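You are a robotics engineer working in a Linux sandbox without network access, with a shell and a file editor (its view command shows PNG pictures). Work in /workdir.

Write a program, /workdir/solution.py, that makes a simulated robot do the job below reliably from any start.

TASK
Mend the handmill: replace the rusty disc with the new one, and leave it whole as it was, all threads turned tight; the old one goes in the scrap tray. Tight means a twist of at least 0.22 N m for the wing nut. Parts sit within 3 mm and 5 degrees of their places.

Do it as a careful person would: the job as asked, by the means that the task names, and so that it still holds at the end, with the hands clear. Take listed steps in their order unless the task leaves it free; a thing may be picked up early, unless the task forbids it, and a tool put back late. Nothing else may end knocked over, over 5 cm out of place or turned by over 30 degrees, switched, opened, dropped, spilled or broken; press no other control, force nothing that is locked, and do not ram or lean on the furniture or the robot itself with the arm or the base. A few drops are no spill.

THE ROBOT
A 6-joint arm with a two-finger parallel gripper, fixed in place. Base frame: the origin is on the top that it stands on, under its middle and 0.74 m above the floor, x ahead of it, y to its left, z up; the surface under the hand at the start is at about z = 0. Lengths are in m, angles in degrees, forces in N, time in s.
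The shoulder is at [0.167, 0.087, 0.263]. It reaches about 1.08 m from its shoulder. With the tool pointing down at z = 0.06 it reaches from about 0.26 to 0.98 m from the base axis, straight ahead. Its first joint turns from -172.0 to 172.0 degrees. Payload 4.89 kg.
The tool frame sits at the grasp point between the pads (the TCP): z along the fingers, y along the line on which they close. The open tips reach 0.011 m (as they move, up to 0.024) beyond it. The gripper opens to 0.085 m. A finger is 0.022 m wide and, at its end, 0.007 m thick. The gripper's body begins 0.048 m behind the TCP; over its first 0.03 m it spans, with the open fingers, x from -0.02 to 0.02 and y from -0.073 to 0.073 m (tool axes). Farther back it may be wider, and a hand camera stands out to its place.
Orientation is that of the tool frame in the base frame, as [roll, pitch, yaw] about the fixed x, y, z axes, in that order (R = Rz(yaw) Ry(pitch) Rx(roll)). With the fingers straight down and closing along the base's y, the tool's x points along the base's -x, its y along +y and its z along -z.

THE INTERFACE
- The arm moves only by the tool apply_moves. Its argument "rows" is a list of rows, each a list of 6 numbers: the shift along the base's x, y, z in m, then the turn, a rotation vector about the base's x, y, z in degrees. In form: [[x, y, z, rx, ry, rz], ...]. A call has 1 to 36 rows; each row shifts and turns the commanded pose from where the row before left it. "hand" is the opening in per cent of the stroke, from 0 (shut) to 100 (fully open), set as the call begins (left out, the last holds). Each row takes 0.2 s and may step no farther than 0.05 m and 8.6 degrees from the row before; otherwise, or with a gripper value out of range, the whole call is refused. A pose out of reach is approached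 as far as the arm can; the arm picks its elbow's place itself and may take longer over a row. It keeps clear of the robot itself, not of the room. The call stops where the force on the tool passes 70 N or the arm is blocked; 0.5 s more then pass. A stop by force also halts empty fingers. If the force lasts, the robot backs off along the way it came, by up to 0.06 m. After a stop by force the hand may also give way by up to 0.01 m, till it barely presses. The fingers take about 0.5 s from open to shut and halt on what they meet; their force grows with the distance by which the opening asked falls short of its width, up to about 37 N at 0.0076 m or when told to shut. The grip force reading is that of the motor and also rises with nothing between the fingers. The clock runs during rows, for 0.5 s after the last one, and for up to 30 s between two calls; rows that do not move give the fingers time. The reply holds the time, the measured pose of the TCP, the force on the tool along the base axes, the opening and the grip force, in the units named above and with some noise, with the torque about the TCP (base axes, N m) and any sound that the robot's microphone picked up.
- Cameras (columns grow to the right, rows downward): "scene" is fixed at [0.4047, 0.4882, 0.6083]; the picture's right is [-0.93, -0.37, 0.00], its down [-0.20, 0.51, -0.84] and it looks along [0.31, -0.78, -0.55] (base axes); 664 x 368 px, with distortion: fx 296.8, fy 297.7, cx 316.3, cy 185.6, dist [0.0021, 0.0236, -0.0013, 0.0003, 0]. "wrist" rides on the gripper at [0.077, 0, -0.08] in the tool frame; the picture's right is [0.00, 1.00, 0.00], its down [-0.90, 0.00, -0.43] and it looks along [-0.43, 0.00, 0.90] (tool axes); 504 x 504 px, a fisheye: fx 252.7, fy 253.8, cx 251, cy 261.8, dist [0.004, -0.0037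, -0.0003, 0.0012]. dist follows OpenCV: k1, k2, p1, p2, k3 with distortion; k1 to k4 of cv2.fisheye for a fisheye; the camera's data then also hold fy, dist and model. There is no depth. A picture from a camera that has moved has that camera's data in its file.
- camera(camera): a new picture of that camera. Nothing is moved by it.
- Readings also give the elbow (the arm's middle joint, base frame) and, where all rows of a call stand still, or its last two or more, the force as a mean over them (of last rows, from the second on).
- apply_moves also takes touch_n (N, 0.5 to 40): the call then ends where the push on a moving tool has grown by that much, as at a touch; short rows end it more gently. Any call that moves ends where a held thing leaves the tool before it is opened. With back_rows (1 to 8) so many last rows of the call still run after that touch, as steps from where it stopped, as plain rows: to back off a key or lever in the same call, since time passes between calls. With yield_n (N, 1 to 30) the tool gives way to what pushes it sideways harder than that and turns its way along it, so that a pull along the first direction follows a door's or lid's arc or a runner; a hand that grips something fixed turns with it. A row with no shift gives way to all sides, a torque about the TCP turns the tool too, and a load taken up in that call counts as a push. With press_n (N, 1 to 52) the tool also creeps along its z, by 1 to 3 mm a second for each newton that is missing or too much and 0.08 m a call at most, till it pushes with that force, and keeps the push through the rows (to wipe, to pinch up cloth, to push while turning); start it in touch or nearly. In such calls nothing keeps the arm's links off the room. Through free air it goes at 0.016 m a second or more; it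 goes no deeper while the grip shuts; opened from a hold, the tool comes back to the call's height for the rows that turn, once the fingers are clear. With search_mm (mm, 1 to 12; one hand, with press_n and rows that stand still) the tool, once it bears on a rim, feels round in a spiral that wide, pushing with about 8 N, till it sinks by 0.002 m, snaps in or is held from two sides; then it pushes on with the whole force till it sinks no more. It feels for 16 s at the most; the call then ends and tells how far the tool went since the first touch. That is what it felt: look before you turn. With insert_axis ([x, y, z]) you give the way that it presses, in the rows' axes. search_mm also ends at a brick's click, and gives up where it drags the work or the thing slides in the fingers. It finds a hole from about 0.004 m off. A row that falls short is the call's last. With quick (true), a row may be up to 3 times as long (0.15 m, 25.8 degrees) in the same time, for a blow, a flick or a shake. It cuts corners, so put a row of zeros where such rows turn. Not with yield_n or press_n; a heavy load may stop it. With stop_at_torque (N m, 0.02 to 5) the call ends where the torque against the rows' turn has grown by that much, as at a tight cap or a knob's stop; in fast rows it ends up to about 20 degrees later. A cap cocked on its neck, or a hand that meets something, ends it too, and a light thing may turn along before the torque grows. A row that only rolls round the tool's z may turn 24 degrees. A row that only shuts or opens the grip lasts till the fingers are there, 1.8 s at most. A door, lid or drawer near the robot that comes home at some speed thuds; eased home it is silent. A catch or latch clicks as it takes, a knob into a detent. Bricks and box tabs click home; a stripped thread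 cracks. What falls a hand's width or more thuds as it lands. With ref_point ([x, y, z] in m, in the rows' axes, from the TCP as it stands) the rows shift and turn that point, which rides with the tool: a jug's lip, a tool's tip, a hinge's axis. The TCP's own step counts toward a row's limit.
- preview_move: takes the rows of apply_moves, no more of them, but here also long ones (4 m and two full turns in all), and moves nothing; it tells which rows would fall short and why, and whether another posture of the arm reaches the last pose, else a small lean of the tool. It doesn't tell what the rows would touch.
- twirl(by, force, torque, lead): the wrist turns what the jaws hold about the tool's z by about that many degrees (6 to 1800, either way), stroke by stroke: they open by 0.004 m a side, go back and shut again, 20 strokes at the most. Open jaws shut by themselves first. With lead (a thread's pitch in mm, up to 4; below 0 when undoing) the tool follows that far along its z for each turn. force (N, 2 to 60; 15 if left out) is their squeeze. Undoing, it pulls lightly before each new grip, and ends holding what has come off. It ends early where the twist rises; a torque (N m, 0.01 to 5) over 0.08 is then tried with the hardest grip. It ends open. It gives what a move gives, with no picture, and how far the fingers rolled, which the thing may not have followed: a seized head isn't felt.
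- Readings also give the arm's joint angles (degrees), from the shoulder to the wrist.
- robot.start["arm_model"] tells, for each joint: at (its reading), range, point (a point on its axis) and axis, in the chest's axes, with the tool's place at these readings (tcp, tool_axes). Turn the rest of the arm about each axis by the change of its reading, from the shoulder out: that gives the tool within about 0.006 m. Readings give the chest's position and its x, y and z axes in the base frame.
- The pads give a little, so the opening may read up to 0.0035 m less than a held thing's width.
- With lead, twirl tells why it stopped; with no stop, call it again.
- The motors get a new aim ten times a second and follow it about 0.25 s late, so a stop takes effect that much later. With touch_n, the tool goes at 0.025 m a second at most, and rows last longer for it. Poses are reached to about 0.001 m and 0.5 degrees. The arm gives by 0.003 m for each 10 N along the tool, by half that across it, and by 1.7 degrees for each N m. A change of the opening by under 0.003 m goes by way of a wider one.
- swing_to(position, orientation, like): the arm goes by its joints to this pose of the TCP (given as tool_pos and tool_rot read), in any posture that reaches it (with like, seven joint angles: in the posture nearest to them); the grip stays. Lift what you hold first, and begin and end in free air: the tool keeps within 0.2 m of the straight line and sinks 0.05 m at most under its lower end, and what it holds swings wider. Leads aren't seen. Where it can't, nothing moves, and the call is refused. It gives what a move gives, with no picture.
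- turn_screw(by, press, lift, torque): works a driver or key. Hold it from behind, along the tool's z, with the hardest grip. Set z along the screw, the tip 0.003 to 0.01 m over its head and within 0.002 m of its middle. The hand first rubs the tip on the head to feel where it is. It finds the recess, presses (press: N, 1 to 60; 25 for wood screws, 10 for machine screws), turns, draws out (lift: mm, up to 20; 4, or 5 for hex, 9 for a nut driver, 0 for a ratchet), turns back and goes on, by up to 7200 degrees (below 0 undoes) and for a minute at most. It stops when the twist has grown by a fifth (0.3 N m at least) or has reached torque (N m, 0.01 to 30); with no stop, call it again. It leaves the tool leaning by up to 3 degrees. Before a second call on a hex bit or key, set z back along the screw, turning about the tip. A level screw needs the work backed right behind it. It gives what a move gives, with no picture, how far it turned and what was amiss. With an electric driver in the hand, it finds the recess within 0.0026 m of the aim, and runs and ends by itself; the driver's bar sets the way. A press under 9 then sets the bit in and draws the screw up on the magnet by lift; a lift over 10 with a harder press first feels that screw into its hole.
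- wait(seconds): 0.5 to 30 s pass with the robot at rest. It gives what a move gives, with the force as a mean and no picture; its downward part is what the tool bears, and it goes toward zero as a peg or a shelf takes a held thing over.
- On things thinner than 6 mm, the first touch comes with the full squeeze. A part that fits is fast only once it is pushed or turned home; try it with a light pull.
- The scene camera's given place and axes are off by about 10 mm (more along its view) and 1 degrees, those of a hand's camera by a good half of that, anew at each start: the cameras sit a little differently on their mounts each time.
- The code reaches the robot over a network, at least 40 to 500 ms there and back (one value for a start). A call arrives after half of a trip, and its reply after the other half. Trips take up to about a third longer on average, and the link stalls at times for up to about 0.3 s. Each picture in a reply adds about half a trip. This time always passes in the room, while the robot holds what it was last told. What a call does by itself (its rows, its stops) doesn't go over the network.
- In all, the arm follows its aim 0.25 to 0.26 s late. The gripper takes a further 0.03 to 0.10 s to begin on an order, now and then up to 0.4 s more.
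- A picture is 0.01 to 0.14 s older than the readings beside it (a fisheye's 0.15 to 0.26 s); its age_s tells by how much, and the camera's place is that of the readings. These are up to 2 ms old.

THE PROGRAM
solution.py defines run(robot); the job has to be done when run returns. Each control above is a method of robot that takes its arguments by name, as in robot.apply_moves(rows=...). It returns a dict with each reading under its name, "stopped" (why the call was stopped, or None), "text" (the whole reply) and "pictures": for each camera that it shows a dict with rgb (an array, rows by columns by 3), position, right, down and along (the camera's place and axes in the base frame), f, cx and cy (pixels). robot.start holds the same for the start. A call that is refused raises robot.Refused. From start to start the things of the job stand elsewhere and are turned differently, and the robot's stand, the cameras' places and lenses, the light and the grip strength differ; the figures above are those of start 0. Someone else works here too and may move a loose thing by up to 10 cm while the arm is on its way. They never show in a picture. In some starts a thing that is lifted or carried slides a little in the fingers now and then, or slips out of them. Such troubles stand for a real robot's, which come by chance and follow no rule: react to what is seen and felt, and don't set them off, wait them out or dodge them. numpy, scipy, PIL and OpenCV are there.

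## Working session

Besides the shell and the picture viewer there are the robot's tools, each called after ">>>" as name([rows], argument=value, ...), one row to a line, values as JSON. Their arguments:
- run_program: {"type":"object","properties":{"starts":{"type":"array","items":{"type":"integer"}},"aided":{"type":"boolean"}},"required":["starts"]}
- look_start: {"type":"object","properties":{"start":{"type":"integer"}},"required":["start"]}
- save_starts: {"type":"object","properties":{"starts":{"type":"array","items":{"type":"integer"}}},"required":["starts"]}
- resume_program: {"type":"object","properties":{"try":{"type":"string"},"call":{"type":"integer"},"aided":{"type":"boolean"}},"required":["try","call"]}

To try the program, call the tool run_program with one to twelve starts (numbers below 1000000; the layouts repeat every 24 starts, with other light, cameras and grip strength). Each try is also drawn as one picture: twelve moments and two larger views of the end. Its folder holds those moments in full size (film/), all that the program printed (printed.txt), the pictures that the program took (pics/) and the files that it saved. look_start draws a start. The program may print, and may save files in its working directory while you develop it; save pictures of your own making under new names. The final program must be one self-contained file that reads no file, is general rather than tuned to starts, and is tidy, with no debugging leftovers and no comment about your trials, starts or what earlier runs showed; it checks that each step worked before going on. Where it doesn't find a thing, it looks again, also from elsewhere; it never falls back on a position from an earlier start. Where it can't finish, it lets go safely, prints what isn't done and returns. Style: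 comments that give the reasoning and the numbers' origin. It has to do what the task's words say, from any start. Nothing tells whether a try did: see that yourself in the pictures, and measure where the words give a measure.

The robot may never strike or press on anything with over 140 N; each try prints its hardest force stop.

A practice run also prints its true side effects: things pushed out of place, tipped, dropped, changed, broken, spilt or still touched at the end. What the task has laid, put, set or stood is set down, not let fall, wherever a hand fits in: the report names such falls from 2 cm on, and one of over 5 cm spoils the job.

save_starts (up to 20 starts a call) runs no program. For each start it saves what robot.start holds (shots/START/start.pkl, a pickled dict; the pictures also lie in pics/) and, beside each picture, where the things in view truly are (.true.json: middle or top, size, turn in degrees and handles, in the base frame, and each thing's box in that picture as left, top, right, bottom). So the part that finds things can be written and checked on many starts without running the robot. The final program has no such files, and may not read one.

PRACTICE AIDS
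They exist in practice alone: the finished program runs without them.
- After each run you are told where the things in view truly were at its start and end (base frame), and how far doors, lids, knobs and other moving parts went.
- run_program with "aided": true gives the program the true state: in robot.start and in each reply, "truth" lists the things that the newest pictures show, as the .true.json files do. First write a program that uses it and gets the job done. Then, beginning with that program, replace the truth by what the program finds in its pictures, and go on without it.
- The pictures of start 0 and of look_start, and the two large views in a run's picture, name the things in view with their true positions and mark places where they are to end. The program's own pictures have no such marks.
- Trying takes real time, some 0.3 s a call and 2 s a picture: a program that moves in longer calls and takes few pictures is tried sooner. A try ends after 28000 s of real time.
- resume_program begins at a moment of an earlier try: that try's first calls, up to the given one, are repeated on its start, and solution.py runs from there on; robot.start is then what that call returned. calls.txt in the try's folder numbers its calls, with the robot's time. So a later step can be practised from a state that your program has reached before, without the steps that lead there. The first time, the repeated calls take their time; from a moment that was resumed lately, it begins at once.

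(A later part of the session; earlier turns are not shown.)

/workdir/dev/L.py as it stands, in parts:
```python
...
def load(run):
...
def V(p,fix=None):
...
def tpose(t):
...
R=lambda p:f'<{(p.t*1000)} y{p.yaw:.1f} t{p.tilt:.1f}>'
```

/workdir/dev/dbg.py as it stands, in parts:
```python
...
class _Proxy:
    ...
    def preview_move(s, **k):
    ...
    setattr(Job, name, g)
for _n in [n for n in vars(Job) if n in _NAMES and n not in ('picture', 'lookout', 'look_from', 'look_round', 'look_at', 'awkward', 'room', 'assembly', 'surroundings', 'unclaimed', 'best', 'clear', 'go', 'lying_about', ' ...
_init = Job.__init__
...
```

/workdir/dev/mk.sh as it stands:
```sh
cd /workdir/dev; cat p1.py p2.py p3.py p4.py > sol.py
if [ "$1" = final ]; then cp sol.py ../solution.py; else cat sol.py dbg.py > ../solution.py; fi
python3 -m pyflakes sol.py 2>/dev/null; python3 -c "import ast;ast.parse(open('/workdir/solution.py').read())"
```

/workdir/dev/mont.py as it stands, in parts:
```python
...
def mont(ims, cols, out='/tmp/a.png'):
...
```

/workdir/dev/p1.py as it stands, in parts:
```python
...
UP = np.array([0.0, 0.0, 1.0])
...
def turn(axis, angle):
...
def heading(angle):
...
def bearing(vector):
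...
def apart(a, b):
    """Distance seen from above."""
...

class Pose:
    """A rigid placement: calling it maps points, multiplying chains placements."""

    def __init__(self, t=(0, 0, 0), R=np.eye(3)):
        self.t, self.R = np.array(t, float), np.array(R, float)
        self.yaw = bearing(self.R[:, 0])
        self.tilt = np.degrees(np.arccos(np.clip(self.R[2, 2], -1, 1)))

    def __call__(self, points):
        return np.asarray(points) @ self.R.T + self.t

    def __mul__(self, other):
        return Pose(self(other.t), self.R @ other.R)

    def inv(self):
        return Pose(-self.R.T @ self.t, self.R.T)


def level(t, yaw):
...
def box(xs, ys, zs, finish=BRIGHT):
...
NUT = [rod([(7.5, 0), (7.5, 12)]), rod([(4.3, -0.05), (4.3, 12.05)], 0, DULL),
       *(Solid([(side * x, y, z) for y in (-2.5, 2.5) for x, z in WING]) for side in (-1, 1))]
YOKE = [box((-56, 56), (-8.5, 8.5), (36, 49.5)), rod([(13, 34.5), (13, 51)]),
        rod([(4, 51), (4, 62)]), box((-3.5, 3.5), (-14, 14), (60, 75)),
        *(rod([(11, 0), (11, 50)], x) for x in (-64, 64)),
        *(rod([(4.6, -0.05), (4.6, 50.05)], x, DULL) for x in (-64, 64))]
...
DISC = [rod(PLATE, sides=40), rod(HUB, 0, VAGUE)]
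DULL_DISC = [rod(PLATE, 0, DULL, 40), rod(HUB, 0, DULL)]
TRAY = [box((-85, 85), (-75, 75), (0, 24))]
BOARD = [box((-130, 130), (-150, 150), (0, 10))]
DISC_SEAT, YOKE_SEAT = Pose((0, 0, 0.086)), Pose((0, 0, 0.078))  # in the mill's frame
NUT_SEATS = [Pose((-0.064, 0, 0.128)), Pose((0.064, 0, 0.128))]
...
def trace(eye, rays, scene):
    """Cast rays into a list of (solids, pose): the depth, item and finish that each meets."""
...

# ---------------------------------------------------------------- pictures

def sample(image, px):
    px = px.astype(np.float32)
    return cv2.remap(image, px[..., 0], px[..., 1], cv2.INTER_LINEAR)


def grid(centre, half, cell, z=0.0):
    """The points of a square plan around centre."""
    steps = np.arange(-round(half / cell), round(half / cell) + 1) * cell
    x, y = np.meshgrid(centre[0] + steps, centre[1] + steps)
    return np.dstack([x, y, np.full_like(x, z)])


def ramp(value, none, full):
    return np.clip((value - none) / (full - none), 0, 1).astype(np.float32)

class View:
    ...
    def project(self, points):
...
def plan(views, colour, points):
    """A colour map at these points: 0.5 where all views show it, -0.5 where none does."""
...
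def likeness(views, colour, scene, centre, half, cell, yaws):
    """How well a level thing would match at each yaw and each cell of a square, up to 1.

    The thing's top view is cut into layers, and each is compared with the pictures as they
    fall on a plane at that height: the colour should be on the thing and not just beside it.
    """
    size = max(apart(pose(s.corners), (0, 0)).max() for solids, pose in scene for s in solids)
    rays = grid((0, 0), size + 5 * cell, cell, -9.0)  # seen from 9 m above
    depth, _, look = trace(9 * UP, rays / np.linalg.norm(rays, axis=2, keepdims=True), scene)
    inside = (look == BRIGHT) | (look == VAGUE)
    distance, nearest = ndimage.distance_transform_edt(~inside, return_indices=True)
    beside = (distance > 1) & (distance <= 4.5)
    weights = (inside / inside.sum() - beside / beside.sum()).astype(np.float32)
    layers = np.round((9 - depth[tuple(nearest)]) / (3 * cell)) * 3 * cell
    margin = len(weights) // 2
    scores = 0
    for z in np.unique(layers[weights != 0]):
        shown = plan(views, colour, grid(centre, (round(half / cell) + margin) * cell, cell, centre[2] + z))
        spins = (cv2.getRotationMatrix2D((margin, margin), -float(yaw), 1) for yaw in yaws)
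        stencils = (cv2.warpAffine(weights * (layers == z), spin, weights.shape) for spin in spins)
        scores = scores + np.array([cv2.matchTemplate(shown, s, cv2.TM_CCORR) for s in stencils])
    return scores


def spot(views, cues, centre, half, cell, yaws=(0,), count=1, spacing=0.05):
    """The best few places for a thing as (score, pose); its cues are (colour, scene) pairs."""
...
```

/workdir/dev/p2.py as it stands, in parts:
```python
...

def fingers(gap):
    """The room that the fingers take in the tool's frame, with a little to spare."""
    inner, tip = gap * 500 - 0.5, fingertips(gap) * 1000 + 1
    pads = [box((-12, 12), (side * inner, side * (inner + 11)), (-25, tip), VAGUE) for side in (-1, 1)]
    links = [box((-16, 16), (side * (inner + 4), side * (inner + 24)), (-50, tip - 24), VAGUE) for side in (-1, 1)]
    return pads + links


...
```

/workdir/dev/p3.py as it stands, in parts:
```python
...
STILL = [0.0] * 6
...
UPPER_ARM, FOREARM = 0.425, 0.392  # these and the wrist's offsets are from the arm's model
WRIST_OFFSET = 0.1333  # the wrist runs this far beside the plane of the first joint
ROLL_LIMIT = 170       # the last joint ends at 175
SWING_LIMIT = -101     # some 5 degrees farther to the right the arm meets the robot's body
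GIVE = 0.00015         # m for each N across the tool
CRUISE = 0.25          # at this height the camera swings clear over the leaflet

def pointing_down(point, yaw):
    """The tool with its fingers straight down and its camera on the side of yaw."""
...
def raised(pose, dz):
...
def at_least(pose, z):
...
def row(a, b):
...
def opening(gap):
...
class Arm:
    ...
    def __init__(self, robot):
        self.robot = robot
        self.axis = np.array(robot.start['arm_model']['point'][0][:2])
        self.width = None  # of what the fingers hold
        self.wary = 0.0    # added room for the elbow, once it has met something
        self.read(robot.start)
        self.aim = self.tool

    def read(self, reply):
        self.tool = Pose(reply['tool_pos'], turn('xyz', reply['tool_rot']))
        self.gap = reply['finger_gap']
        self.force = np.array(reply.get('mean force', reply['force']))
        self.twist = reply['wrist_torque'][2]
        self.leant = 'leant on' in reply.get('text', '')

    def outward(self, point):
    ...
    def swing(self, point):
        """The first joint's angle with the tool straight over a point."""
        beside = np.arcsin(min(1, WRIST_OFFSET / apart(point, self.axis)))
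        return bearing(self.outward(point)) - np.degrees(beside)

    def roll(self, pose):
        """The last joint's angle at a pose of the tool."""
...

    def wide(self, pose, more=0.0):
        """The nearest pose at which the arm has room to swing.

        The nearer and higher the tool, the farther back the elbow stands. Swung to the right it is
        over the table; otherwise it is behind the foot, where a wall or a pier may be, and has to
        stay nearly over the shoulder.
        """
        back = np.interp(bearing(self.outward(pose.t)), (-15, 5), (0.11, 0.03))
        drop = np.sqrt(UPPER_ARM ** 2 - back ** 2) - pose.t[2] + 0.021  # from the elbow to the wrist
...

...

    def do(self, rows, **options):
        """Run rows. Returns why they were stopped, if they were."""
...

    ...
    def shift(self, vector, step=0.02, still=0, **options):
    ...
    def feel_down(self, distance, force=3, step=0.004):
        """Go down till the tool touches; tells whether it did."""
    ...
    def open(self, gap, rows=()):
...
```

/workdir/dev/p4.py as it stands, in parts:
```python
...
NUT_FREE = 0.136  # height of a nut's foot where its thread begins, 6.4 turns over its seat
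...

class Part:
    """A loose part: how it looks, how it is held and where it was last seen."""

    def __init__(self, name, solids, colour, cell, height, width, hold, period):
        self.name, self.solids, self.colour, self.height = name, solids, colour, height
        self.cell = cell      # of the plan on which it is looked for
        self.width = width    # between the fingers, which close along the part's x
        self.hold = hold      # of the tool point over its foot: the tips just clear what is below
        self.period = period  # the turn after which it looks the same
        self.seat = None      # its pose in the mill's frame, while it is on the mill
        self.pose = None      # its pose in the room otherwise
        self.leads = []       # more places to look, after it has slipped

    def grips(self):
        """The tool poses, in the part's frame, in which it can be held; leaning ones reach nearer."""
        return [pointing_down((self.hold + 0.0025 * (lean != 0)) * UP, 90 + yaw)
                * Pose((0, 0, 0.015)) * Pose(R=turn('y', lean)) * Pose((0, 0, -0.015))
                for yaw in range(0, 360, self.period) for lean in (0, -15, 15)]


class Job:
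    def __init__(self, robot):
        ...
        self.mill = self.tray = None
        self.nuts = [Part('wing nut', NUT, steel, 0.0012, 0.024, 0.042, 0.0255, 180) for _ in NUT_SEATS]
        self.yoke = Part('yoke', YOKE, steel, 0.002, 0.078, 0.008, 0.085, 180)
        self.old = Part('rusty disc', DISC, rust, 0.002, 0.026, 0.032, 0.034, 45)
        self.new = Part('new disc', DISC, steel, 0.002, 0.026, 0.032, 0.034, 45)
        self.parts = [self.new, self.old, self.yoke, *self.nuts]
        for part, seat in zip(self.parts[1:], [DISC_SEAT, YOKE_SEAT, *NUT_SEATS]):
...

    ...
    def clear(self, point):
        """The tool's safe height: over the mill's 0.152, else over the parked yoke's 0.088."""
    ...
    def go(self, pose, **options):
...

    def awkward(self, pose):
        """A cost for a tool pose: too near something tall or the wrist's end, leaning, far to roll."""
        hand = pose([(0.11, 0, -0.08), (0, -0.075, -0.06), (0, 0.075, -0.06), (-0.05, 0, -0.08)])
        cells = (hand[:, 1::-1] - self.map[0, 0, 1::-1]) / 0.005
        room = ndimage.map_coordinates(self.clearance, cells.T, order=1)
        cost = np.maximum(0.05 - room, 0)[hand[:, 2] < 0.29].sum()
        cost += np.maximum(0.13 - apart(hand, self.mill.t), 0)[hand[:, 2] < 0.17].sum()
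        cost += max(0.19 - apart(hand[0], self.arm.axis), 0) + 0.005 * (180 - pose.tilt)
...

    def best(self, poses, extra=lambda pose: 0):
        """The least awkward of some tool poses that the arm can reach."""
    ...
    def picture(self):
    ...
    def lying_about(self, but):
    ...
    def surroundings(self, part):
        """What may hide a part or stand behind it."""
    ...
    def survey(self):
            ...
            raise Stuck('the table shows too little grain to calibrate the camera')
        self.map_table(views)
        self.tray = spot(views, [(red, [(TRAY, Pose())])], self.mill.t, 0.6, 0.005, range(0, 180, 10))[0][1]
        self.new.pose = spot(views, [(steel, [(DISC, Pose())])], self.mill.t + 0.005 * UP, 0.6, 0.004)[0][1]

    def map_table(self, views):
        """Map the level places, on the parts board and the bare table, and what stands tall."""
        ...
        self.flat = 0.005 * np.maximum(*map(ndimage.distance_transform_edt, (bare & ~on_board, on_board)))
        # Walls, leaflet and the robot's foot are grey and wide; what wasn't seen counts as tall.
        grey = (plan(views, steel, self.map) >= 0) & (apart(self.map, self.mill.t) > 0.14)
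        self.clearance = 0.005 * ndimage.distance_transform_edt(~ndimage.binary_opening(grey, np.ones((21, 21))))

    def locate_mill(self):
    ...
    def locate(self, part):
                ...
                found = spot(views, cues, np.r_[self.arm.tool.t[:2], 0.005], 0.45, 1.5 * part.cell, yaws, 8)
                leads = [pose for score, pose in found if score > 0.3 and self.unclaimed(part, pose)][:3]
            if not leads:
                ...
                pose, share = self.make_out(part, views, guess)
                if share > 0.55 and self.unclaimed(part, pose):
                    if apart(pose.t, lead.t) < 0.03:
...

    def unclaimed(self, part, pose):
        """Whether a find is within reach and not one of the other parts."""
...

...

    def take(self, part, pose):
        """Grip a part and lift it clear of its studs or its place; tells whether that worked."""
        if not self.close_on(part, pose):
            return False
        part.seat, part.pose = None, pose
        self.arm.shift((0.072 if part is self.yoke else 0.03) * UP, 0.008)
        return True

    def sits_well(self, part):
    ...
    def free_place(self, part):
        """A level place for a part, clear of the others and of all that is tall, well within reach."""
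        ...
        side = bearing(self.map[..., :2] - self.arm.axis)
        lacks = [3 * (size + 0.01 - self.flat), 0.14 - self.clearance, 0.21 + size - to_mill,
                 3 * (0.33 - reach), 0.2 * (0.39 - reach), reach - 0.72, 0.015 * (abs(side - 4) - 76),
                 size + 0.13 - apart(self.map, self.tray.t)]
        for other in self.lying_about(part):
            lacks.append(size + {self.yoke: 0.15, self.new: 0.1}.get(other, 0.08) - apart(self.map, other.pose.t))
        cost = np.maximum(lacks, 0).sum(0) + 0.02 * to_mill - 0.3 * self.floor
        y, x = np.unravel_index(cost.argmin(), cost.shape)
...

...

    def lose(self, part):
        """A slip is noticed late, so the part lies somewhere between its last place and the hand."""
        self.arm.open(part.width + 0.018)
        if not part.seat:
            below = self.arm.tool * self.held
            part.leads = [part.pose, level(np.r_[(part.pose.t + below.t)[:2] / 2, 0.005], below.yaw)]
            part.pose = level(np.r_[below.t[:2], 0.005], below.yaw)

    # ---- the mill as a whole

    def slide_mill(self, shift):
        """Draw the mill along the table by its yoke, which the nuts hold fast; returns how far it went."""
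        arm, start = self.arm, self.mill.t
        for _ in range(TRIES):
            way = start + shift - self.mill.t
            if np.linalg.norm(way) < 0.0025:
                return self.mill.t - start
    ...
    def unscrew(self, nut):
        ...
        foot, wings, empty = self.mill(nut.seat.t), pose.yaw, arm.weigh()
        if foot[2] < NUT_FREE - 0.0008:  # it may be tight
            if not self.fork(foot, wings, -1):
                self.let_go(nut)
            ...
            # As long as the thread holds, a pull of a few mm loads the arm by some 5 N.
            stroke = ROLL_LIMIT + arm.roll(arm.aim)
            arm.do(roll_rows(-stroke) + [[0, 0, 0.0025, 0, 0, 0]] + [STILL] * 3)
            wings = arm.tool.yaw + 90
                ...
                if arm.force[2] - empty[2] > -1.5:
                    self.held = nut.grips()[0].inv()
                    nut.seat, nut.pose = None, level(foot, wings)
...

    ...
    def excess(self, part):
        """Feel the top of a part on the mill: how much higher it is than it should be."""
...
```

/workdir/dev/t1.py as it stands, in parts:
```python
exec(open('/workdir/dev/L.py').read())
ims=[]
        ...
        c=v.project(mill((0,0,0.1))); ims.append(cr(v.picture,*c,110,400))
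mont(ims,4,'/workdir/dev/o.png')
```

```bash
cd /workdir/dev; mkdir -p bak; cp p1.py p2.py p3.py p4.py dbg.py bak/; python3 - <<'E'
def sub(f, a, b):
    s=open(f).read(); assert s.count(a)==1, (f, s.count(a), a); open(f,'w').write(s.replace(a,b))

# ---- p1
sub('p1.py', """TRAY = [box""", """PLINTH = [box((-100, 100), (-110, 130), (0, 20))]
TRAY = [box""")
sub('p1.py', """# ---------------------------------------------------------------- pictures

def sample(image, px):
    px = px.astype(np.float32)
    return cv2.remap(image, px[..., 0], px[..., 1], cv2.INTER_LINEAR)


def grid(centre, half, cell, z=0.0):
    \"\"\"The points of a square plan around centre.\"\"\"
    steps = np.arange(-round(half / cell), round(half / cell) + 1) * cell
    x, y = np.meshgrid(centre[0] + steps, centre[1] + steps)
    return np.dstack([x, y, np.full_like(x, z)])
""", """def relief(scene, centre, half, cell, side=1):
    \"\"\"Heights and finishes of a scene on a square plan, as seen from 9 m above, or from below.\"\"\"
    rays = grid((0, 0), half, cell, -9.0 * side)
    depth, _, look = trace(np.r_[centre[:2], 9 * side], rays / np.linalg.norm(rays, axis=2, keepdims=True), scene)
    return side * (9 - depth), look


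# ---------------------------------------------------------------- pictures

def sample(image, px):
    px = px.astype(np.float32)
    return cv2.remap(image, px[..., 0], px[..., 1], cv2.INTER_LINEAR)
""")
sub('p1.py', """class Pose:
""", """def grid(centre, half, cell, z=0.0):
    \"\"\"The points of a square plan around centre.\"\"\"
    steps = np.arange(-round(half / cell), round(half / cell) + 1) * cell
    x, y = np.meshgrid(centre[0] + steps, centre[1] + steps)
    return np.dstack([x, y, np.full_like(x, z)])


class Pose:
""")
sub('p1.py', """    rays = grid((0, 0), size + 5 * cell, cell, -9.0)  # seen from 9 m above
    depth, _, look = trace(9 * UP, rays / np.linalg.norm(rays, axis=2, keepdims=True), scene)
""", """    height, look = relief(scene, (0, 0), size + 5 * cell, cell)
""")
sub('p1.py', "np.round((9 - depth[tuple(nearest)]) / (3 * cell))", "np.round(height[tuple(nearest)] / (3 * cell))")

# ---- p2
sub('p2.py', """def fingers(gap):""", """PALM = [box((-23, 23), (-76, 76), (-130, -45)), box((-42, 112), (-40, 40), (-130, -58))]  # with the camera


def fingers(gap):""")

# ---- p3
sub('p3.py', """        self.read(robot.start)
        self.aim = self.tool
""", """        self.keep_to(grid(self.axis, 0.8, 0.005))
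        self.read(robot.start)
        self.aim = self.tool
""")
sub('p3.py', """        beside = np.arcsin(min(1, WRIST_OFFSET / apart(point, self.axis)))
        return bearing(self.outward(point)) - np.degrees(beside)
""", """        beside = np.arcsin(WRIST_OFFSET / np.maximum(apart(point, self.axis), WRIST_OFFSET))
        return bearing(point[..., :2] - self.axis) - np.degrees(beside)
""")
s=open('p3.py').read()
a=s.index("    def wide(self"); b=s.index("    def do(self")
s=s[:a]+'''    def keep_to(self, points):
        """Have the hand swing only over these points, as far as they are in easy reach."""
        self.room = points[(apart(points, self.axis) < 0.8) & (self.swing(points) > SWING_LIMIT)][:, :2]

    def wide(self, pose, more=0.0):
        """The nearest pose at which hand and elbow have room to swing.

        The nearer and higher the tool, the farther back the elbow stands. Swung to the right it is
        over the table; otherwise it is behind the foot, where a wall or a pier may be, and has to
        stay nearly over the shoulder.
        """
        back = np.interp(bearing(self.room - self.axis), (-15, 5), (0.11, 0.03))
        drop = np.sqrt(UPPER_ARM ** 2 - back ** 2) - pose.t[2] + 0.021  # from the elbow to the wrist
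        ahead = np.sqrt(np.maximum(FOREARM ** 2 - drop ** 2, 0)) - back + 0.1
        least = np.maximum(np.hypot(ahead, WRIST_OFFSET), 0.3) + self.wary + more
        cost = apart(self.room, pose.t) + 10 * np.maximum(least - apart(self.room, self.axis), 0)
        point = pose.t if cost.min() < 0.004 else np.r_[self.room[cost.argmin()], pose.t[2]]
        return Pose(point, turn('z', self.swing(point) - self.swing(pose.t)) @ pose.R)

    def between(self, a, b, step, angle):
        """Poses after a and up to b that go round the base and never wind the wrist past its end."""
        spin = self.swing(b.t) - self.swing(a.t) - self.roll(b) + self.roll(a)
        ends = np.array([[apart(p.t, self.axis), bearing(self.outward(p.t)), p.t[2], yaw,
                          *Rot.from_matrix(pointing_down(p.t, p.yaw).R.T @ p.R).as_rotvec(degrees=True)]
                         for p, yaw in ((a, a.yaw), (b, a.yaw + spin))])
        change = ends[1] - ends[0]
        length = np.linalg.norm(change[:3] * [1, np.radians(ends[:, 0].max()), 1])
        count = int(np.ceil(max(length / step, (abs(spin) + np.linalg.norm(change[4:])) / angle) - 1e-6))
        return [pointing_down(np.r_[self.axis, z] + r * heading(side), yaw)
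                * Pose(R=Rot.from_rotvec(lean, degrees=True).as_matrix())
                for r, side, z, yaw, *lean in np.linspace(*ends, count + 1)[1:]]

    def path(self, way, step=0.04, angle=8.0):
        """The rows that lead through some poses."""
        poses = [pose for a, b in zip([self.aim, *way], way) for pose in self.between(a, b, step, angle)]
        return [row(a, b) for a, b in zip([self.aim, *poses], poses)]

    def route(self, goal, clear):
        """Waypoints up, across and down, or None if out of reach; clear gives the safe height over a point."""
        ends, ways = [self.aim, goal], []
        if apart(self.aim.t, goal.t) < 0.15 and abs(self.roll(goal) - self.roll(self.aim)) < 50:
            height = max(clear(p.t) for p in ends)
            ways.append([at_least(p, height) for p in ends] + [goal])
        low = [at_least(p, clear(p.t)) for p in ends]
        for more in (0, 0.04):
            a, b = (self.wide(at_least(p, CRUISE), more) for p in ends)
            ways.append([low[0], a, *(self.wide(p, more) for p in self.between(a, b, 0.2, 120)), low[1], goal])
        for way in ways:
            rows = np.array(self.path(way, 0.12, 25) + [STILL])
            if 'would fall short' not in self.robot.preview_move(rows=rows.tolist()):
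                return way
        return None

'''+s[b:]
open('p3.py','w').write(s)
sub('p3.py', "CRUISE = 0.25          # at this height the camera swings clear over the leaflet", "CRUISE = 0.25          # at this height a held yoke clears the mill")

# ---- p4
s=open('p4.py').read()
a=s.index("class Part:"); b=s.index("class Job:")
s=s[:a]+'''class Part:
    """A loose part: how it looks, how it is held and where it was last seen."""

    def __init__(self, name, solids, colour, cell, height, widths, hold, period, perch):
        self.name, self.solids, self.colour, self.height = name, solids, colour, height
        self.cell = cell      # of the plan on which it is looked for
        self.width, self.across = widths  # between the fingers as they close along its x, and its y
        self.hold = hold      # of the tool point over its foot: the tips just clear what is below
        self.period = period  # the turn after which it looks the same
        self.perch = perch    # the height at which it would lodge if it fell on the mill
        self.seat = None      # its pose in the mill's frame, while it is on the mill
        self.pose = None      # its pose in the room otherwise
        self.leads = []       # more places to look, after it has slipped

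    def grip(self, yaw=0, lean=0):
        """A tool pose, in the part's frame, in which it can be held; a leaning one reaches nearer."""
        upright = pointing_down((self.hold + 0.0025 * (lean != 0)) * UP, 90 + yaw)
        return upright * Pose((0, 0, 0.015)) * Pose(R=turn('y', lean)) * Pose((0, 0, -0.015))


'''+s[b:]
open('p4.py','w').write(s)
sub('p4.py', """        self.nuts = [Part('wing nut', NUT, steel, 0.0012, 0.024, 0.042, 0.0255, 180) for _ in NUT_SEATS]
        self.yoke = Part('yoke', YOKE, steel, 0.002, 0.078, 0.008, 0.085, 180)
        self.old = Part('rusty disc', DISC, rust, 0.002, 0.026, 0.032, 0.034, 45)
        self.new = Part('new disc', DISC, steel, 0.002, 0.026, 0.032, 0.034, 45)
""", """        self.nuts = [Part('wing nut', NUT, steel, 0.0012, 0.024, (0.042, 0.015), 0.0255, 180, NUT_FREE)
                     for _ in NUT_SEATS]
        self.yoke = Part('yoke', YOKE, steel, 0.002, 0.078, (0.008, 0.028), 0.085, 180, 0.078)
        self.old = Part('rusty disc', DISC, rust, 0.002, 0.026, (0.032, 0.032), 0.034, 45, 0.091)
        self.new = Part('new disc', DISC, steel, 0.002, 0.026, (0.032, 0.032), 0.034, 45, 0.095)
""")
sub('p4.py', "cost = np.maximum(0.05 - room, 0)[hand[:, 2] < 0.29].sum()", "cost = np.maximum(0.05 - room, 0).sum()")
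sub('p4.py', """        self.map_table(views)
        self.tray = spot(views, [(red, [(TRAY, Pose())])], self.mill.t, 0.6, 0.005, range(0, 180, 10))[0][1]
""", """        self.tray = spot(views, [(red, [(TRAY, Pose())])], self.mill.t, 0.6, 0.005, range(0, 180, 10))[0][1]
        self.map_table(views)
""")
sub('p4.py', """        # Walls, leaflet and the robot's foot are grey and wide; what wasn't seen counts as tall.
        grey = (plan(views, steel, self.map) >= 0) & (apart(self.map, self.mill.t) > 0.14)
        self.clearance = 0.005 * ndimage.distance_transform_edt(~ndimage.binary_opening(grey, np.ones((21, 21))))
""", """        # All that is not known to be table, such as walls and the leaflet, counts as tall.
        known = bare | on_board
        for centre, radius in ((self.mill.t, 0.15), (self.tray.t, 0.115), (self.arm.axis, 0.27)):
            known |= apart(self.map, centre) < radius
        known = ndimage.binary_fill_holes(ndimage.binary_closing(known, iterations=8))
        self.clearance = 0.005 * ndimage.distance_transform_edt(known)
        self.arm.keep_to(self.map[self.clearance > 0.13])  # the camera stands out by 0.11
""")
sub('p4.py', """    def awkward(self, pose):""", """    def room_at(self, points):
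        \"\"\"How far some points are from the nearest thing that stands tall.\"\"\"
        cells = (np.atleast_2d(points)[:, 1::-1] - self.map[0, 0, 1::-1]) / 0.005
        return ndimage.map_coordinates(self.clearance, cells.T, order=1)

    def awkward(self, pose):""")
sub('p4.py', """        cells = (hand[:, 1::-1] - self.map[0, 0, 1::-1]) / 0.005
        room = ndimage.map_coordinates(self.clearance, cells.T, order=1)
        cost = np.maximum(0.05 - room, 0).sum()
""", """        cost = np.maximum(0.05 - self.room_at(hand), 0).sum()
""")
sub('p4.py', "score > 0.3 and self.unclaimed(part, pose)][:3]", "score > 0.3 and self.plausible(part, pose)][:3]")
sub('p4.py', "                if share > 0.55 and self.unclaimed(part, pose):", "                if share > (0.45 if part in self.nuts else 0.55) and self.plausible(part, pose):")
s=open('p4.py').read()
a=s.index("    def unclaimed"); b=s.index("    def take(")
s=s[:a]+'''    def plausible(self, part, pose):
        """Whether a find is on the table, within reach and not another part that looks alike."""
        others = [other.pose.t for other in self.lying_about(part) if part in self.nuts]
        return (self.room_at(pose.t)[0] > 0.005 and 0.2 < apart(pose.t, self.arm.axis) < 0.9
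                and all(apart(pose.t, t) > 0.025 for t in others))

    # ---- picking up and setting down

    def close_on(self, part, pose):
        """Grip a part that stands at pose; tells whether the fingers have it."""
        arm = self.arm
        widths = {pose * part.grip(yaw, lean): part.across if yaw % part.period else part.width
                  for yaw in range(0, 360, min(part.period, 90)) for lean in (0, -15, 15)}
        tops = relief(self.surroundings(part) + [(PLINTH, self.mill)], pose.t, 0.14, 0.004)[0]

        def cost(goal):  # a crosswise grip only serves to get a part out of a tight place
            hand = relief([(PALM + fingers(widths[goal] + 0.018), goal)], pose.t, 0.14, 0.004, -1)[0]
            return 0.15 * (widths[goal] != part.width) + 0.3 * np.any(hand < tops) + 5 * np.maximum(tops - hand, 0).max()

        goal = self.best(widths, cost)
        over = raised(goal, 0.03)
        if not part.seat and apart(pose.t, self.mill.t) < 0.2:  # beside the mill, feel all the way down
            over = at_least(over, self.clear(over.t))
        self.go(over, hand=opening(widths[goal] + 0.018))
        if arm.feel_down(over.t[2] - goal.t[2], 5, 0.005):
            arm.shift(0.002 * UP)
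        if arm.tool.t[2] > goal.t[2] + 0.007 or not arm.grip(widths[goal]):
            self.let_go(part)
            return False
        self.held = Pose(arm.tool.inv()(pose.t) * (1, 0, 1), goal.R.T @ pose.R)  # the fingers centre and square it
        return True

    def let_go(self, part):
        self.arm.open((self.arm.width or part.width) + 0.016)
        self.arm.shift(0.045 * UP)

'''+s[b:]
open('p4.py','w').write(s)
sub('p4.py', """        \"\"\"Grip a part and lift it clear of its studs or its place; tells whether that worked.\"\"\"
        if not self.close_on(part, pose):
            return False
        part.seat, part.pose = None, pose
        self.arm.shift((0.072 if part is self.yoke else 0.03) * UP, 0.008)
        return True
""", """        \"\"\"Grip a part and lift it clear of its studs or its place; tells whether it is held as usual.\"\"\"
        if not self.close_on(part, pose):
            return False
        part.seat, part.pose = None, pose
        self.arm.shift((0.072 if part is self.yoke else 0.03) * UP, 0.008)
        return self.arm.width == part.width
""")
sub('p4.py', "0.14 - self.clearance, 0.21 + size - to_mill,", "2 * (0.14 - self.clearance), 0.245 - to_mill,")
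s=open('p4.py').read()
a=s.index("    def lose("); b=s.index("    # ---- the mill as a whole")
s=s[:a]+'''    def lose(self, part):
        """A slip may be noticed late, so the part lies somewhere between its last place and the hand."""
        self.arm.open(part.width + 0.018)
        if part.seat:
            return
        below = self.arm.tool * self.held
        part.leads = [part.pose, level(np.r_[(part.pose.t + below.t)[:2] / 2, 0.005], below.yaw)]
        part.pose = level(np.r_[below.t[:2], 0.005], below.yaw)
        if apart(below.t, self.mill.t) < 0.08:
            part.leads.insert(0, at_least(part.pose, part.perch))
            if part is self.new:  # right down in its seat it has no outline of its own, but can be felt
                part.seat = DISC_SEAT
                if abs(self.excess(part)) > 0.0025:
                    part.seat = None

'''+s[b:]
open('p4.py','w').write(s)
sub('p4.py', """        if foot[2] < NUT_FREE - 0.0008:  # it may be tight
            if not""", """        loose = foot[2] > NUT_FREE - 0.0008
        if not loose:  # it may be tight
            if not""")
sub('p4.py', """            stroke = ROLL_LIMIT + arm.roll(arm.aim)
""", """            stroke, loose = 0 if loose else ROLL_LIMIT + arm.roll(arm.aim), False
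""")
sub('p4.py', "self.held = nut.grips()[0].inv()", "self.held = nut.grip().inv()")
sub('dbg.py', "'awkward', 'room', 'assembly', 'surroundings', 'unclaimed',", "'awkward', 'room_at', 'assembly', 'surroundings', 'plausible',")
E
sh mk.sh
cat > t2.py <<'E'
exec(open('/workdir/dev/L.py').read())
import glob
class Rb:
    start={'arm_model':{'point':[[0,0,0]]},'tool_pos':[0.4,0,0.3],'tool_rot':[180,0,180],'finger_gap':0.08,'force':[0,0,0],'wrist_torque':[0,0,0]}
seen={}
for r in sorted(glob.glob('/workdir/runs/02[2-5]_start*')):
    seen[int(r.split('start')[1])%24]=os.path.basename(r)
ims=[]
for k in sorted(seen):
    run=seen[k]
    M=pickle.load(open(f'/workdir/runs/{run}/maps.pkl','rb'))
    PP=load(run); P=[p for p in PP if 'survey' in p['tag']][-9:]
    views=[V(p,M['fix']) for p in P]
    j=Job(Rb()); 
    T=[t for p in P for t in p['truth']]
    j.mill=tpose([t for t in T if 'body' in t['name'] and 'centre' in t][0])
    j.tray = spot(views, [(red, [(TRAY, Pose())])], j.mill.t, 0.6, 0.005, range(0, 180, 10))[0][1]
    j.new.pose=tpose([t for t in T if 'new disc' in t['name'] and 'centre' in t][0])
    j.map_table(views)
    pts=j.map; tot=0; w=0
    for v in views:
        px=v.project(pts); c=sample(v.clear,px); tot=tot+sample(v.picture['rgb'].astype('f4'),px)*c[...,None]; w=w+c
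    o=(tot/np.maximum(w,1e-3)[...,None]).astype('u1')
    pickle.dump((j.mill.t,j.mill.R,j.tray.t,j.tray.R,j.new.pose.t,j.map,j.flat,j.floor,j.clearance,o),open(f'/tmp/map{k}.pkl','wb'))
    print(k,run,end='; ')
E
python3 t2.py
cat > t3.py <<'E'
exec(open('/workdir/dev/L.py').read())
class Rb:
    start={'arm_model':{'point':[[0,0,0]]},'tool_pos':[0.4,0,0.3],'tool_rot':[180,0,180],'finger_gap':0.08,'force':[0,0,0],'wrist_torque':[0,0,0]}
ims=[]
for k in range(24):
    if not os.path.exists(f'/tmp/map{k}.pkl'): continue
    j=Job(Rb()); a,b,c,d,e,j.map,j.flat,j.floor,j.clearance,o=pickle.load(open(f'/tmp/map{k}.pkl','rb'))
    j.mill,j.tray,j.new.pose=Pose(a,b),Pose(c,d),Pose(e); j.arm.keep_to(j.map[j.clearance>0.13])
    o[j.clearance==0]=(o[j.clearance==0]*0.5+np.array([0,0,127])).astype('u1')
    o[(j.clearance>0.127)&(j.clearance<0.133)]=(0,255,0)
    px=lambda t: tuple(map(int,((t[:2]-j.map[0,0,:2])/0.005).round()))
    cv2.circle(o,px(np.zeros(2)),4,(255,0,0),-1); out=[]
    for p in (*j.nuts,j.yoke):
        t=j.free_place(p); p.seat=None; p.pose=Pose(t); cv2.circle(o,px(t),15 if p is j.yoke else 5,(255,255,0),1); out.append(f'{j.room_at(t)[0]:.2f}/{apart(t,j.mill.t):.2f}/{apart(t,(0,0)):.2f}')
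    for t in (j.mill.t,j.tray.t,j.new.pose.t,j.yoke.pose.t):
        w=j.arm.wide(Pose(np.r_[t[:2],CRUISE])).t; cv2.line(o,px(t),px(w),(255,0,255),2)
    o=np.ascontiguousarray(o[::-1]); cv2.putText(o,str(k),(5,20),0,0.7,(255,255,255),2); ims.append(o); print(k,out)
mont(ims,6,'/workdir/dev/o.png')
E
python3 t3.py
```

```text
0 025_start120; 1 025_start121; 2 025_start122; 3 025_start123; 4 023_start4; 5 025_start125; 6 024_start6; 7 024_start7; 8 025_start128; 9 024_start105; 10 025_start130; 11 025_start131; 12 024_start12; 13 024_start109; 14 025_start134; 15 025_start135; 17 022_start17; 18 025_start138; 19 023_start19; 20 023_start20; 21 025_start141; 22 022_start22; 23 023_start23; 0 ['0.32/0.25/0.56', '0.26/0.35/0.62', '0.25/0.25/0.41']
1 ['0.20/0.24/0.54', '0.17/0.24/0.47', '0.14/0.42/0.71']
2 ['0.17/0.24/0.64', '0.14/0.24/0.33', '0.13/0.21/0.49']
3 ['0.14/0.25/0.50', '0.15/0.35/0.54', '0.14/0.47/0.54']
4 ['0.15/0.24/0.47', '0.16/0.25/0.59', '0.14/0.46/0.72']
5 ['0.24/0.33/0.58', '0.17/0.24/0.43', '0.17/0.25/0.58']
6 ['0.34/0.26/0.48', '0.24/0.35/0.50', '0.15/0.25/0.59']
7 ['0.26/0.39/0.39', '0.17/0.25/0.62', '0.14/0.33/0.63']
8 ['0.30/0.27/0.66', '0.14/0.24/0.58', '0.16/0.25/0.56']
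9 ['0.19/0.24/0.55', '0.22/0.24/0.47', '0.18/0.39/0.71']
10 ['0.29/0.31/0.68', '0.16/0.25/0.42', '0.14/0.25/0.68']
11 ['0.17/0.25/0.54', '0.16/0.25/0.61', '0.14/0.38/0.75']
12 ['0.19/0.25/0.61', '0.26/0.39/0.39', '0.14/0.32/0.64']
13 ['0.25/0.38/0.39', '0.17/0.25/0.65', '0.14/0.45/0.56']
14 ['0.15/0.25/0.56', '0.21/0.45/0.37', '0.14/0.30/0.61']
15 ['0.31/0.36/0.64', '0.28/0.39/0.61', '0.27/0.25/0.43']
17 ['0.34/0.25/0.66', '0.16/0.25/0.43', '0.14/0.25/0.71']
18 ['0.31/0.27/0.70', '0.18/0.24/0.43', '0.17/0.30/0.59']
19 ['0.30/0.25/0.66', '0.21/0.34/0.71', '0.19/0.24/0.58']
20 ['0.15/0.25/0.63', '0.14/0.25/0.58', '0.14/0.38/0.73']
21 ['0.17/0.24/0.61', '0.17/0.25/0.56', '0.28/0.37/0.33']
22 ['0.25/0.30/0.60', '0.19/0.25/0.69', '0.18/0.25/0.42']
23 ['0.34/0.31/0.71', '0.15/0.25/0.68', '0.18/0.25/0.52']
```

View /workdir/dev/o.png

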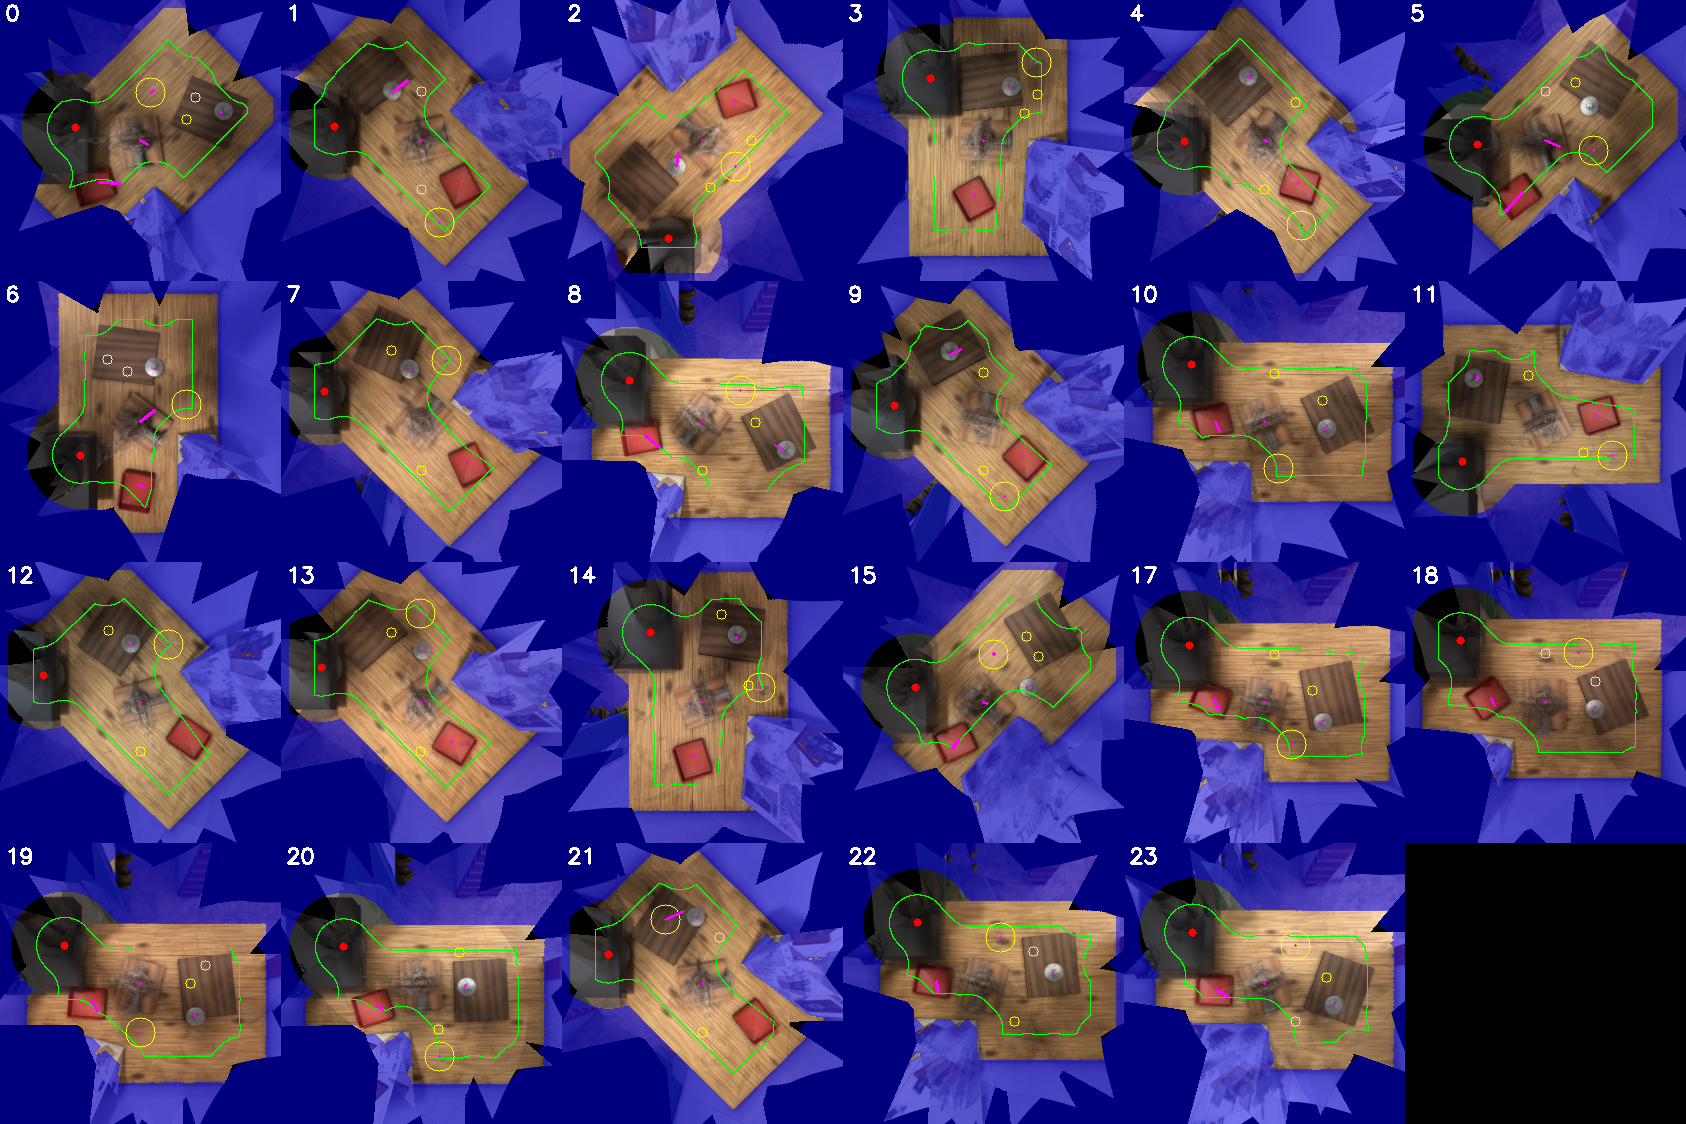

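```bash
cd /workdir/dev; cat > sub.py <<'E'
def sub(f, a, b):
    s=open(f).read(); assert s.count(a)==1, (f, s.count(a), a); open(f,'w').write(s.replace(a,b))
E
python3 - <<'E'
from sub import sub
sub('p4.py', """        for other in self.lying_about(part):
            lacks.append(size + {self.yoke: 0.15, self.new: 0.1}.get(other, 0.08) - apart(self.map, other.pose.t))
""", """        taken = {other: other.pose.t for other in self.lying_about(part)}
        if part in self.nuts and self.yoke.seat:  # the yoke needs the most room, so it chooses first
            taken[self.yoke] = self.free_place(self.yoke)
        for other, place in taken.items():
            lacks.append(3 * (size + {self.yoke: 0.13, self.new: 0.09}.get(other, 0.06) - apart(self.map, place)))
""")
E
python3 t3.py
```

```text
0 ['0.32/0.25/0.56', '0.28/0.33/0.60', '0.25/0.25/0.41']
1 ['0.17/0.24/0.47', '0.22/0.40/0.41', '0.17/0.25/0.50']
2 ['0.14/0.24/0.33', '0.14/0.20/0.45', '0.16/0.25/0.64']
3 ['0.23/0.41/0.39', '0.17/0.41/0.52', '0.14/0.31/0.56']
4 ['0.21/0.39/0.39', '0.15/0.24/0.47', '0.16/0.25/0.59']
5 ['0.26/0.33/0.59', '0.25/0.39/0.67', '0.17/0.25/0.58']
6 ['0.23/0.39/0.65', '0.15/0.25/0.59', '0.29/0.32/0.51']
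7 ['0.27/0.37/0.39', '0.14/0.25/0.56', '0.17/0.25/0.62']
8 ['0.30/0.27/0.66', '0.16/0.25/0.56', '0.22/0.25/0.63']
9 ['0.22/0.24/0.47', '0.15/0.25/0.57', '0.17/0.25/0.51']
10 ['0.31/0.27/0.65', '0.16/0.25/0.68', '0.16/0.25/0.42']
11 ['0.16/0.25/0.61', '0.18/0.32/0.70', '0.14/0.25/0.57']
12 ['0.27/0.38/0.39', '0.15/0.25/0.56', '0.19/0.25/0.61']
13 ['0.25/0.38/0.39', '0.17/0.25/0.65', '0.15/0.44/0.56']
14 ['0.14/0.49/0.52', '0.21/0.45/0.38', '0.15/0.25/0.56']
15 ['0.31/0.36/0.64', '0.28/0.39/0.62', '0.27/0.25/0.43']
17 ['0.16/0.25/0.43', '0.17/0.25/0.71', '0.30/0.32/0.71']
18 ['0.32/0.25/0.69', '0.24/0.25/0.61', '0.18/0.24/0.43']
19 ['0.19/0.24/0.58', '0.29/0.25/0.65', '0.29/0.30/0.70']
20 ['0.33/0.28/0.71', '0.23/0.32/0.71', '0.15/0.25/0.63']
21 ['0.17/0.25/0.56', '0.23/0.40/0.39', '0.17/0.24/0.61']
22 ['0.27/0.29/0.61', '0.23/0.39/0.69', '0.19/0.25/0.69']
23 ['0.34/0.31/0.70', '0.15/0.25/0.68', '0.18/0.25/0.52']
```

View /workdir/dev/o.png

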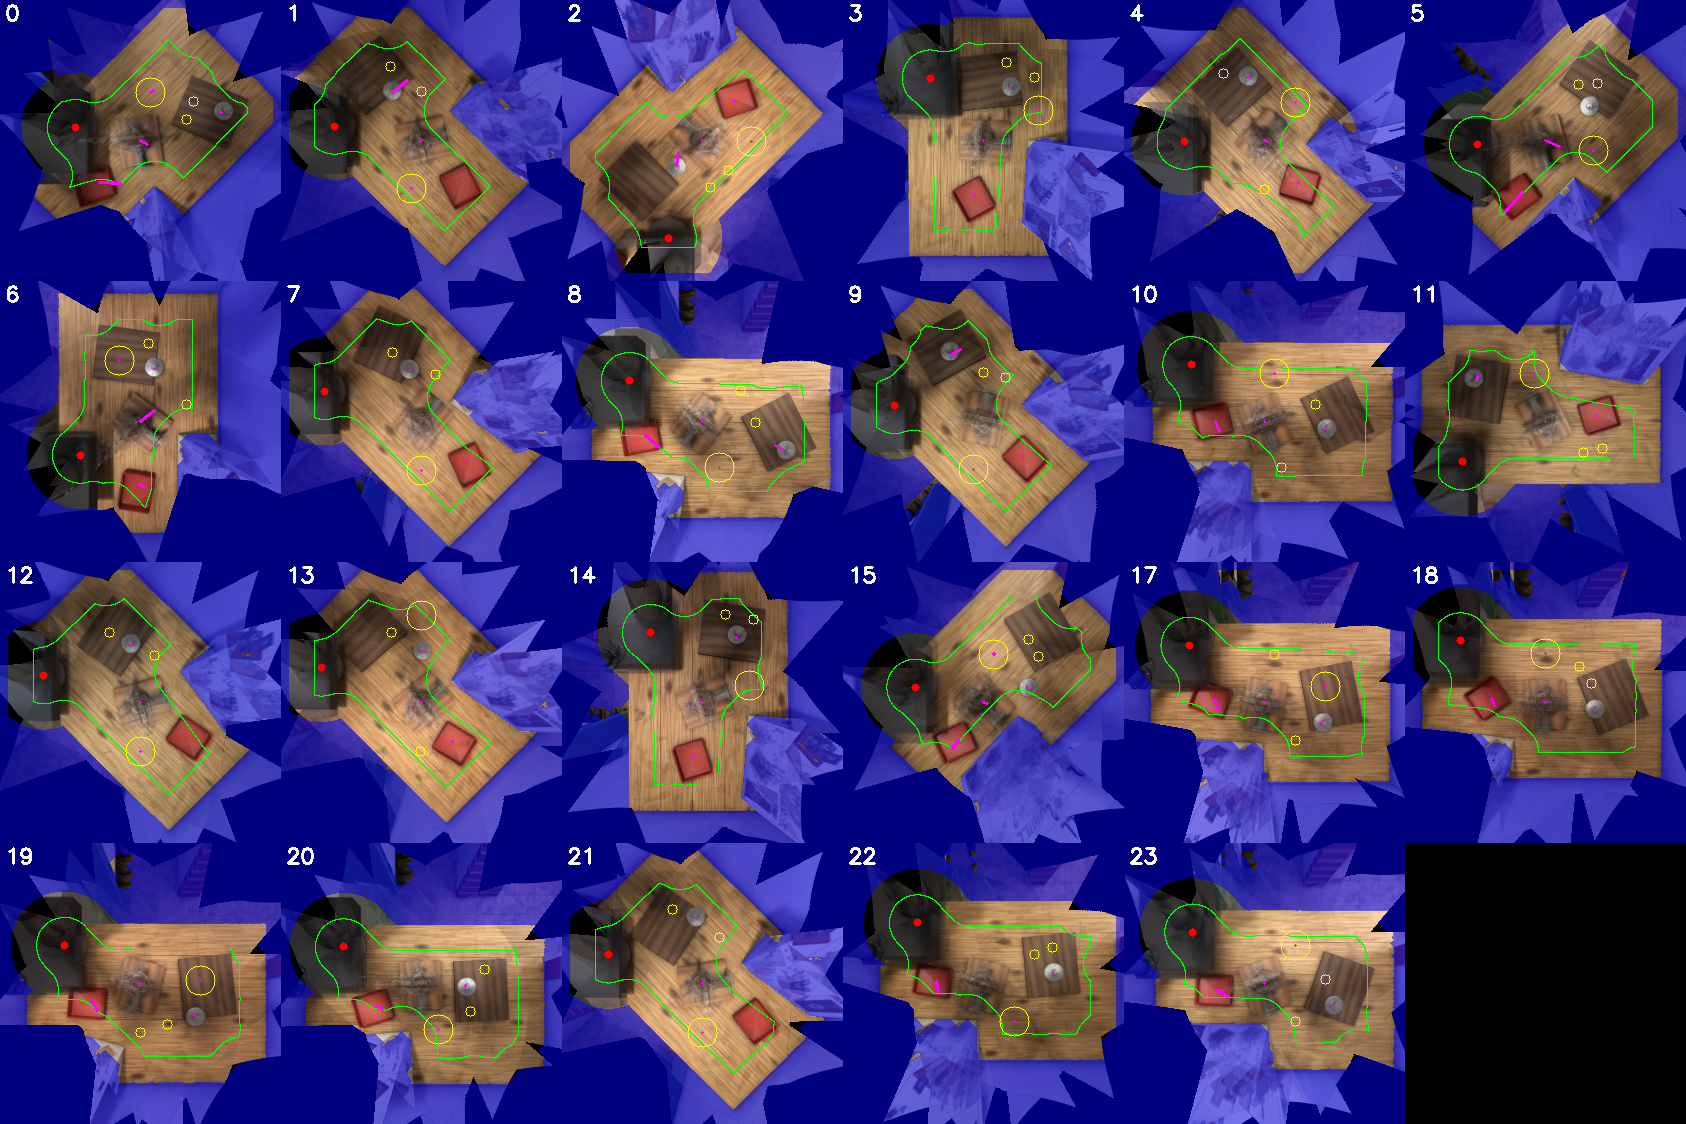

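```bash
cd /workdir; cat > dev/drops.sh <<'E'
sh /workdir/dev/mk.sh; cd /workdir
sed -i "s/^_DROP = {}; _SEED = 0; _MAXDROP = 4; _TILT = 0/_DROP = {'wing nut':0.22,'yoke':0.25,'rusty disc':0.2,'new disc':0.3}; _SEED = ${1:-0}; _MAXDROP = 5; _TILT = ${2:-0}/" solution.py; grep -n "^_DROP" solution.py
E
sh dev/drops.sh 0
```

```text
1295:_DROP = {'wing nut':0.22,'yoke':0.25,'rusty disc':0.2,'new disc':0.3}; _SEED = 0; _MAXDROP = 5; _TILT = 0
```

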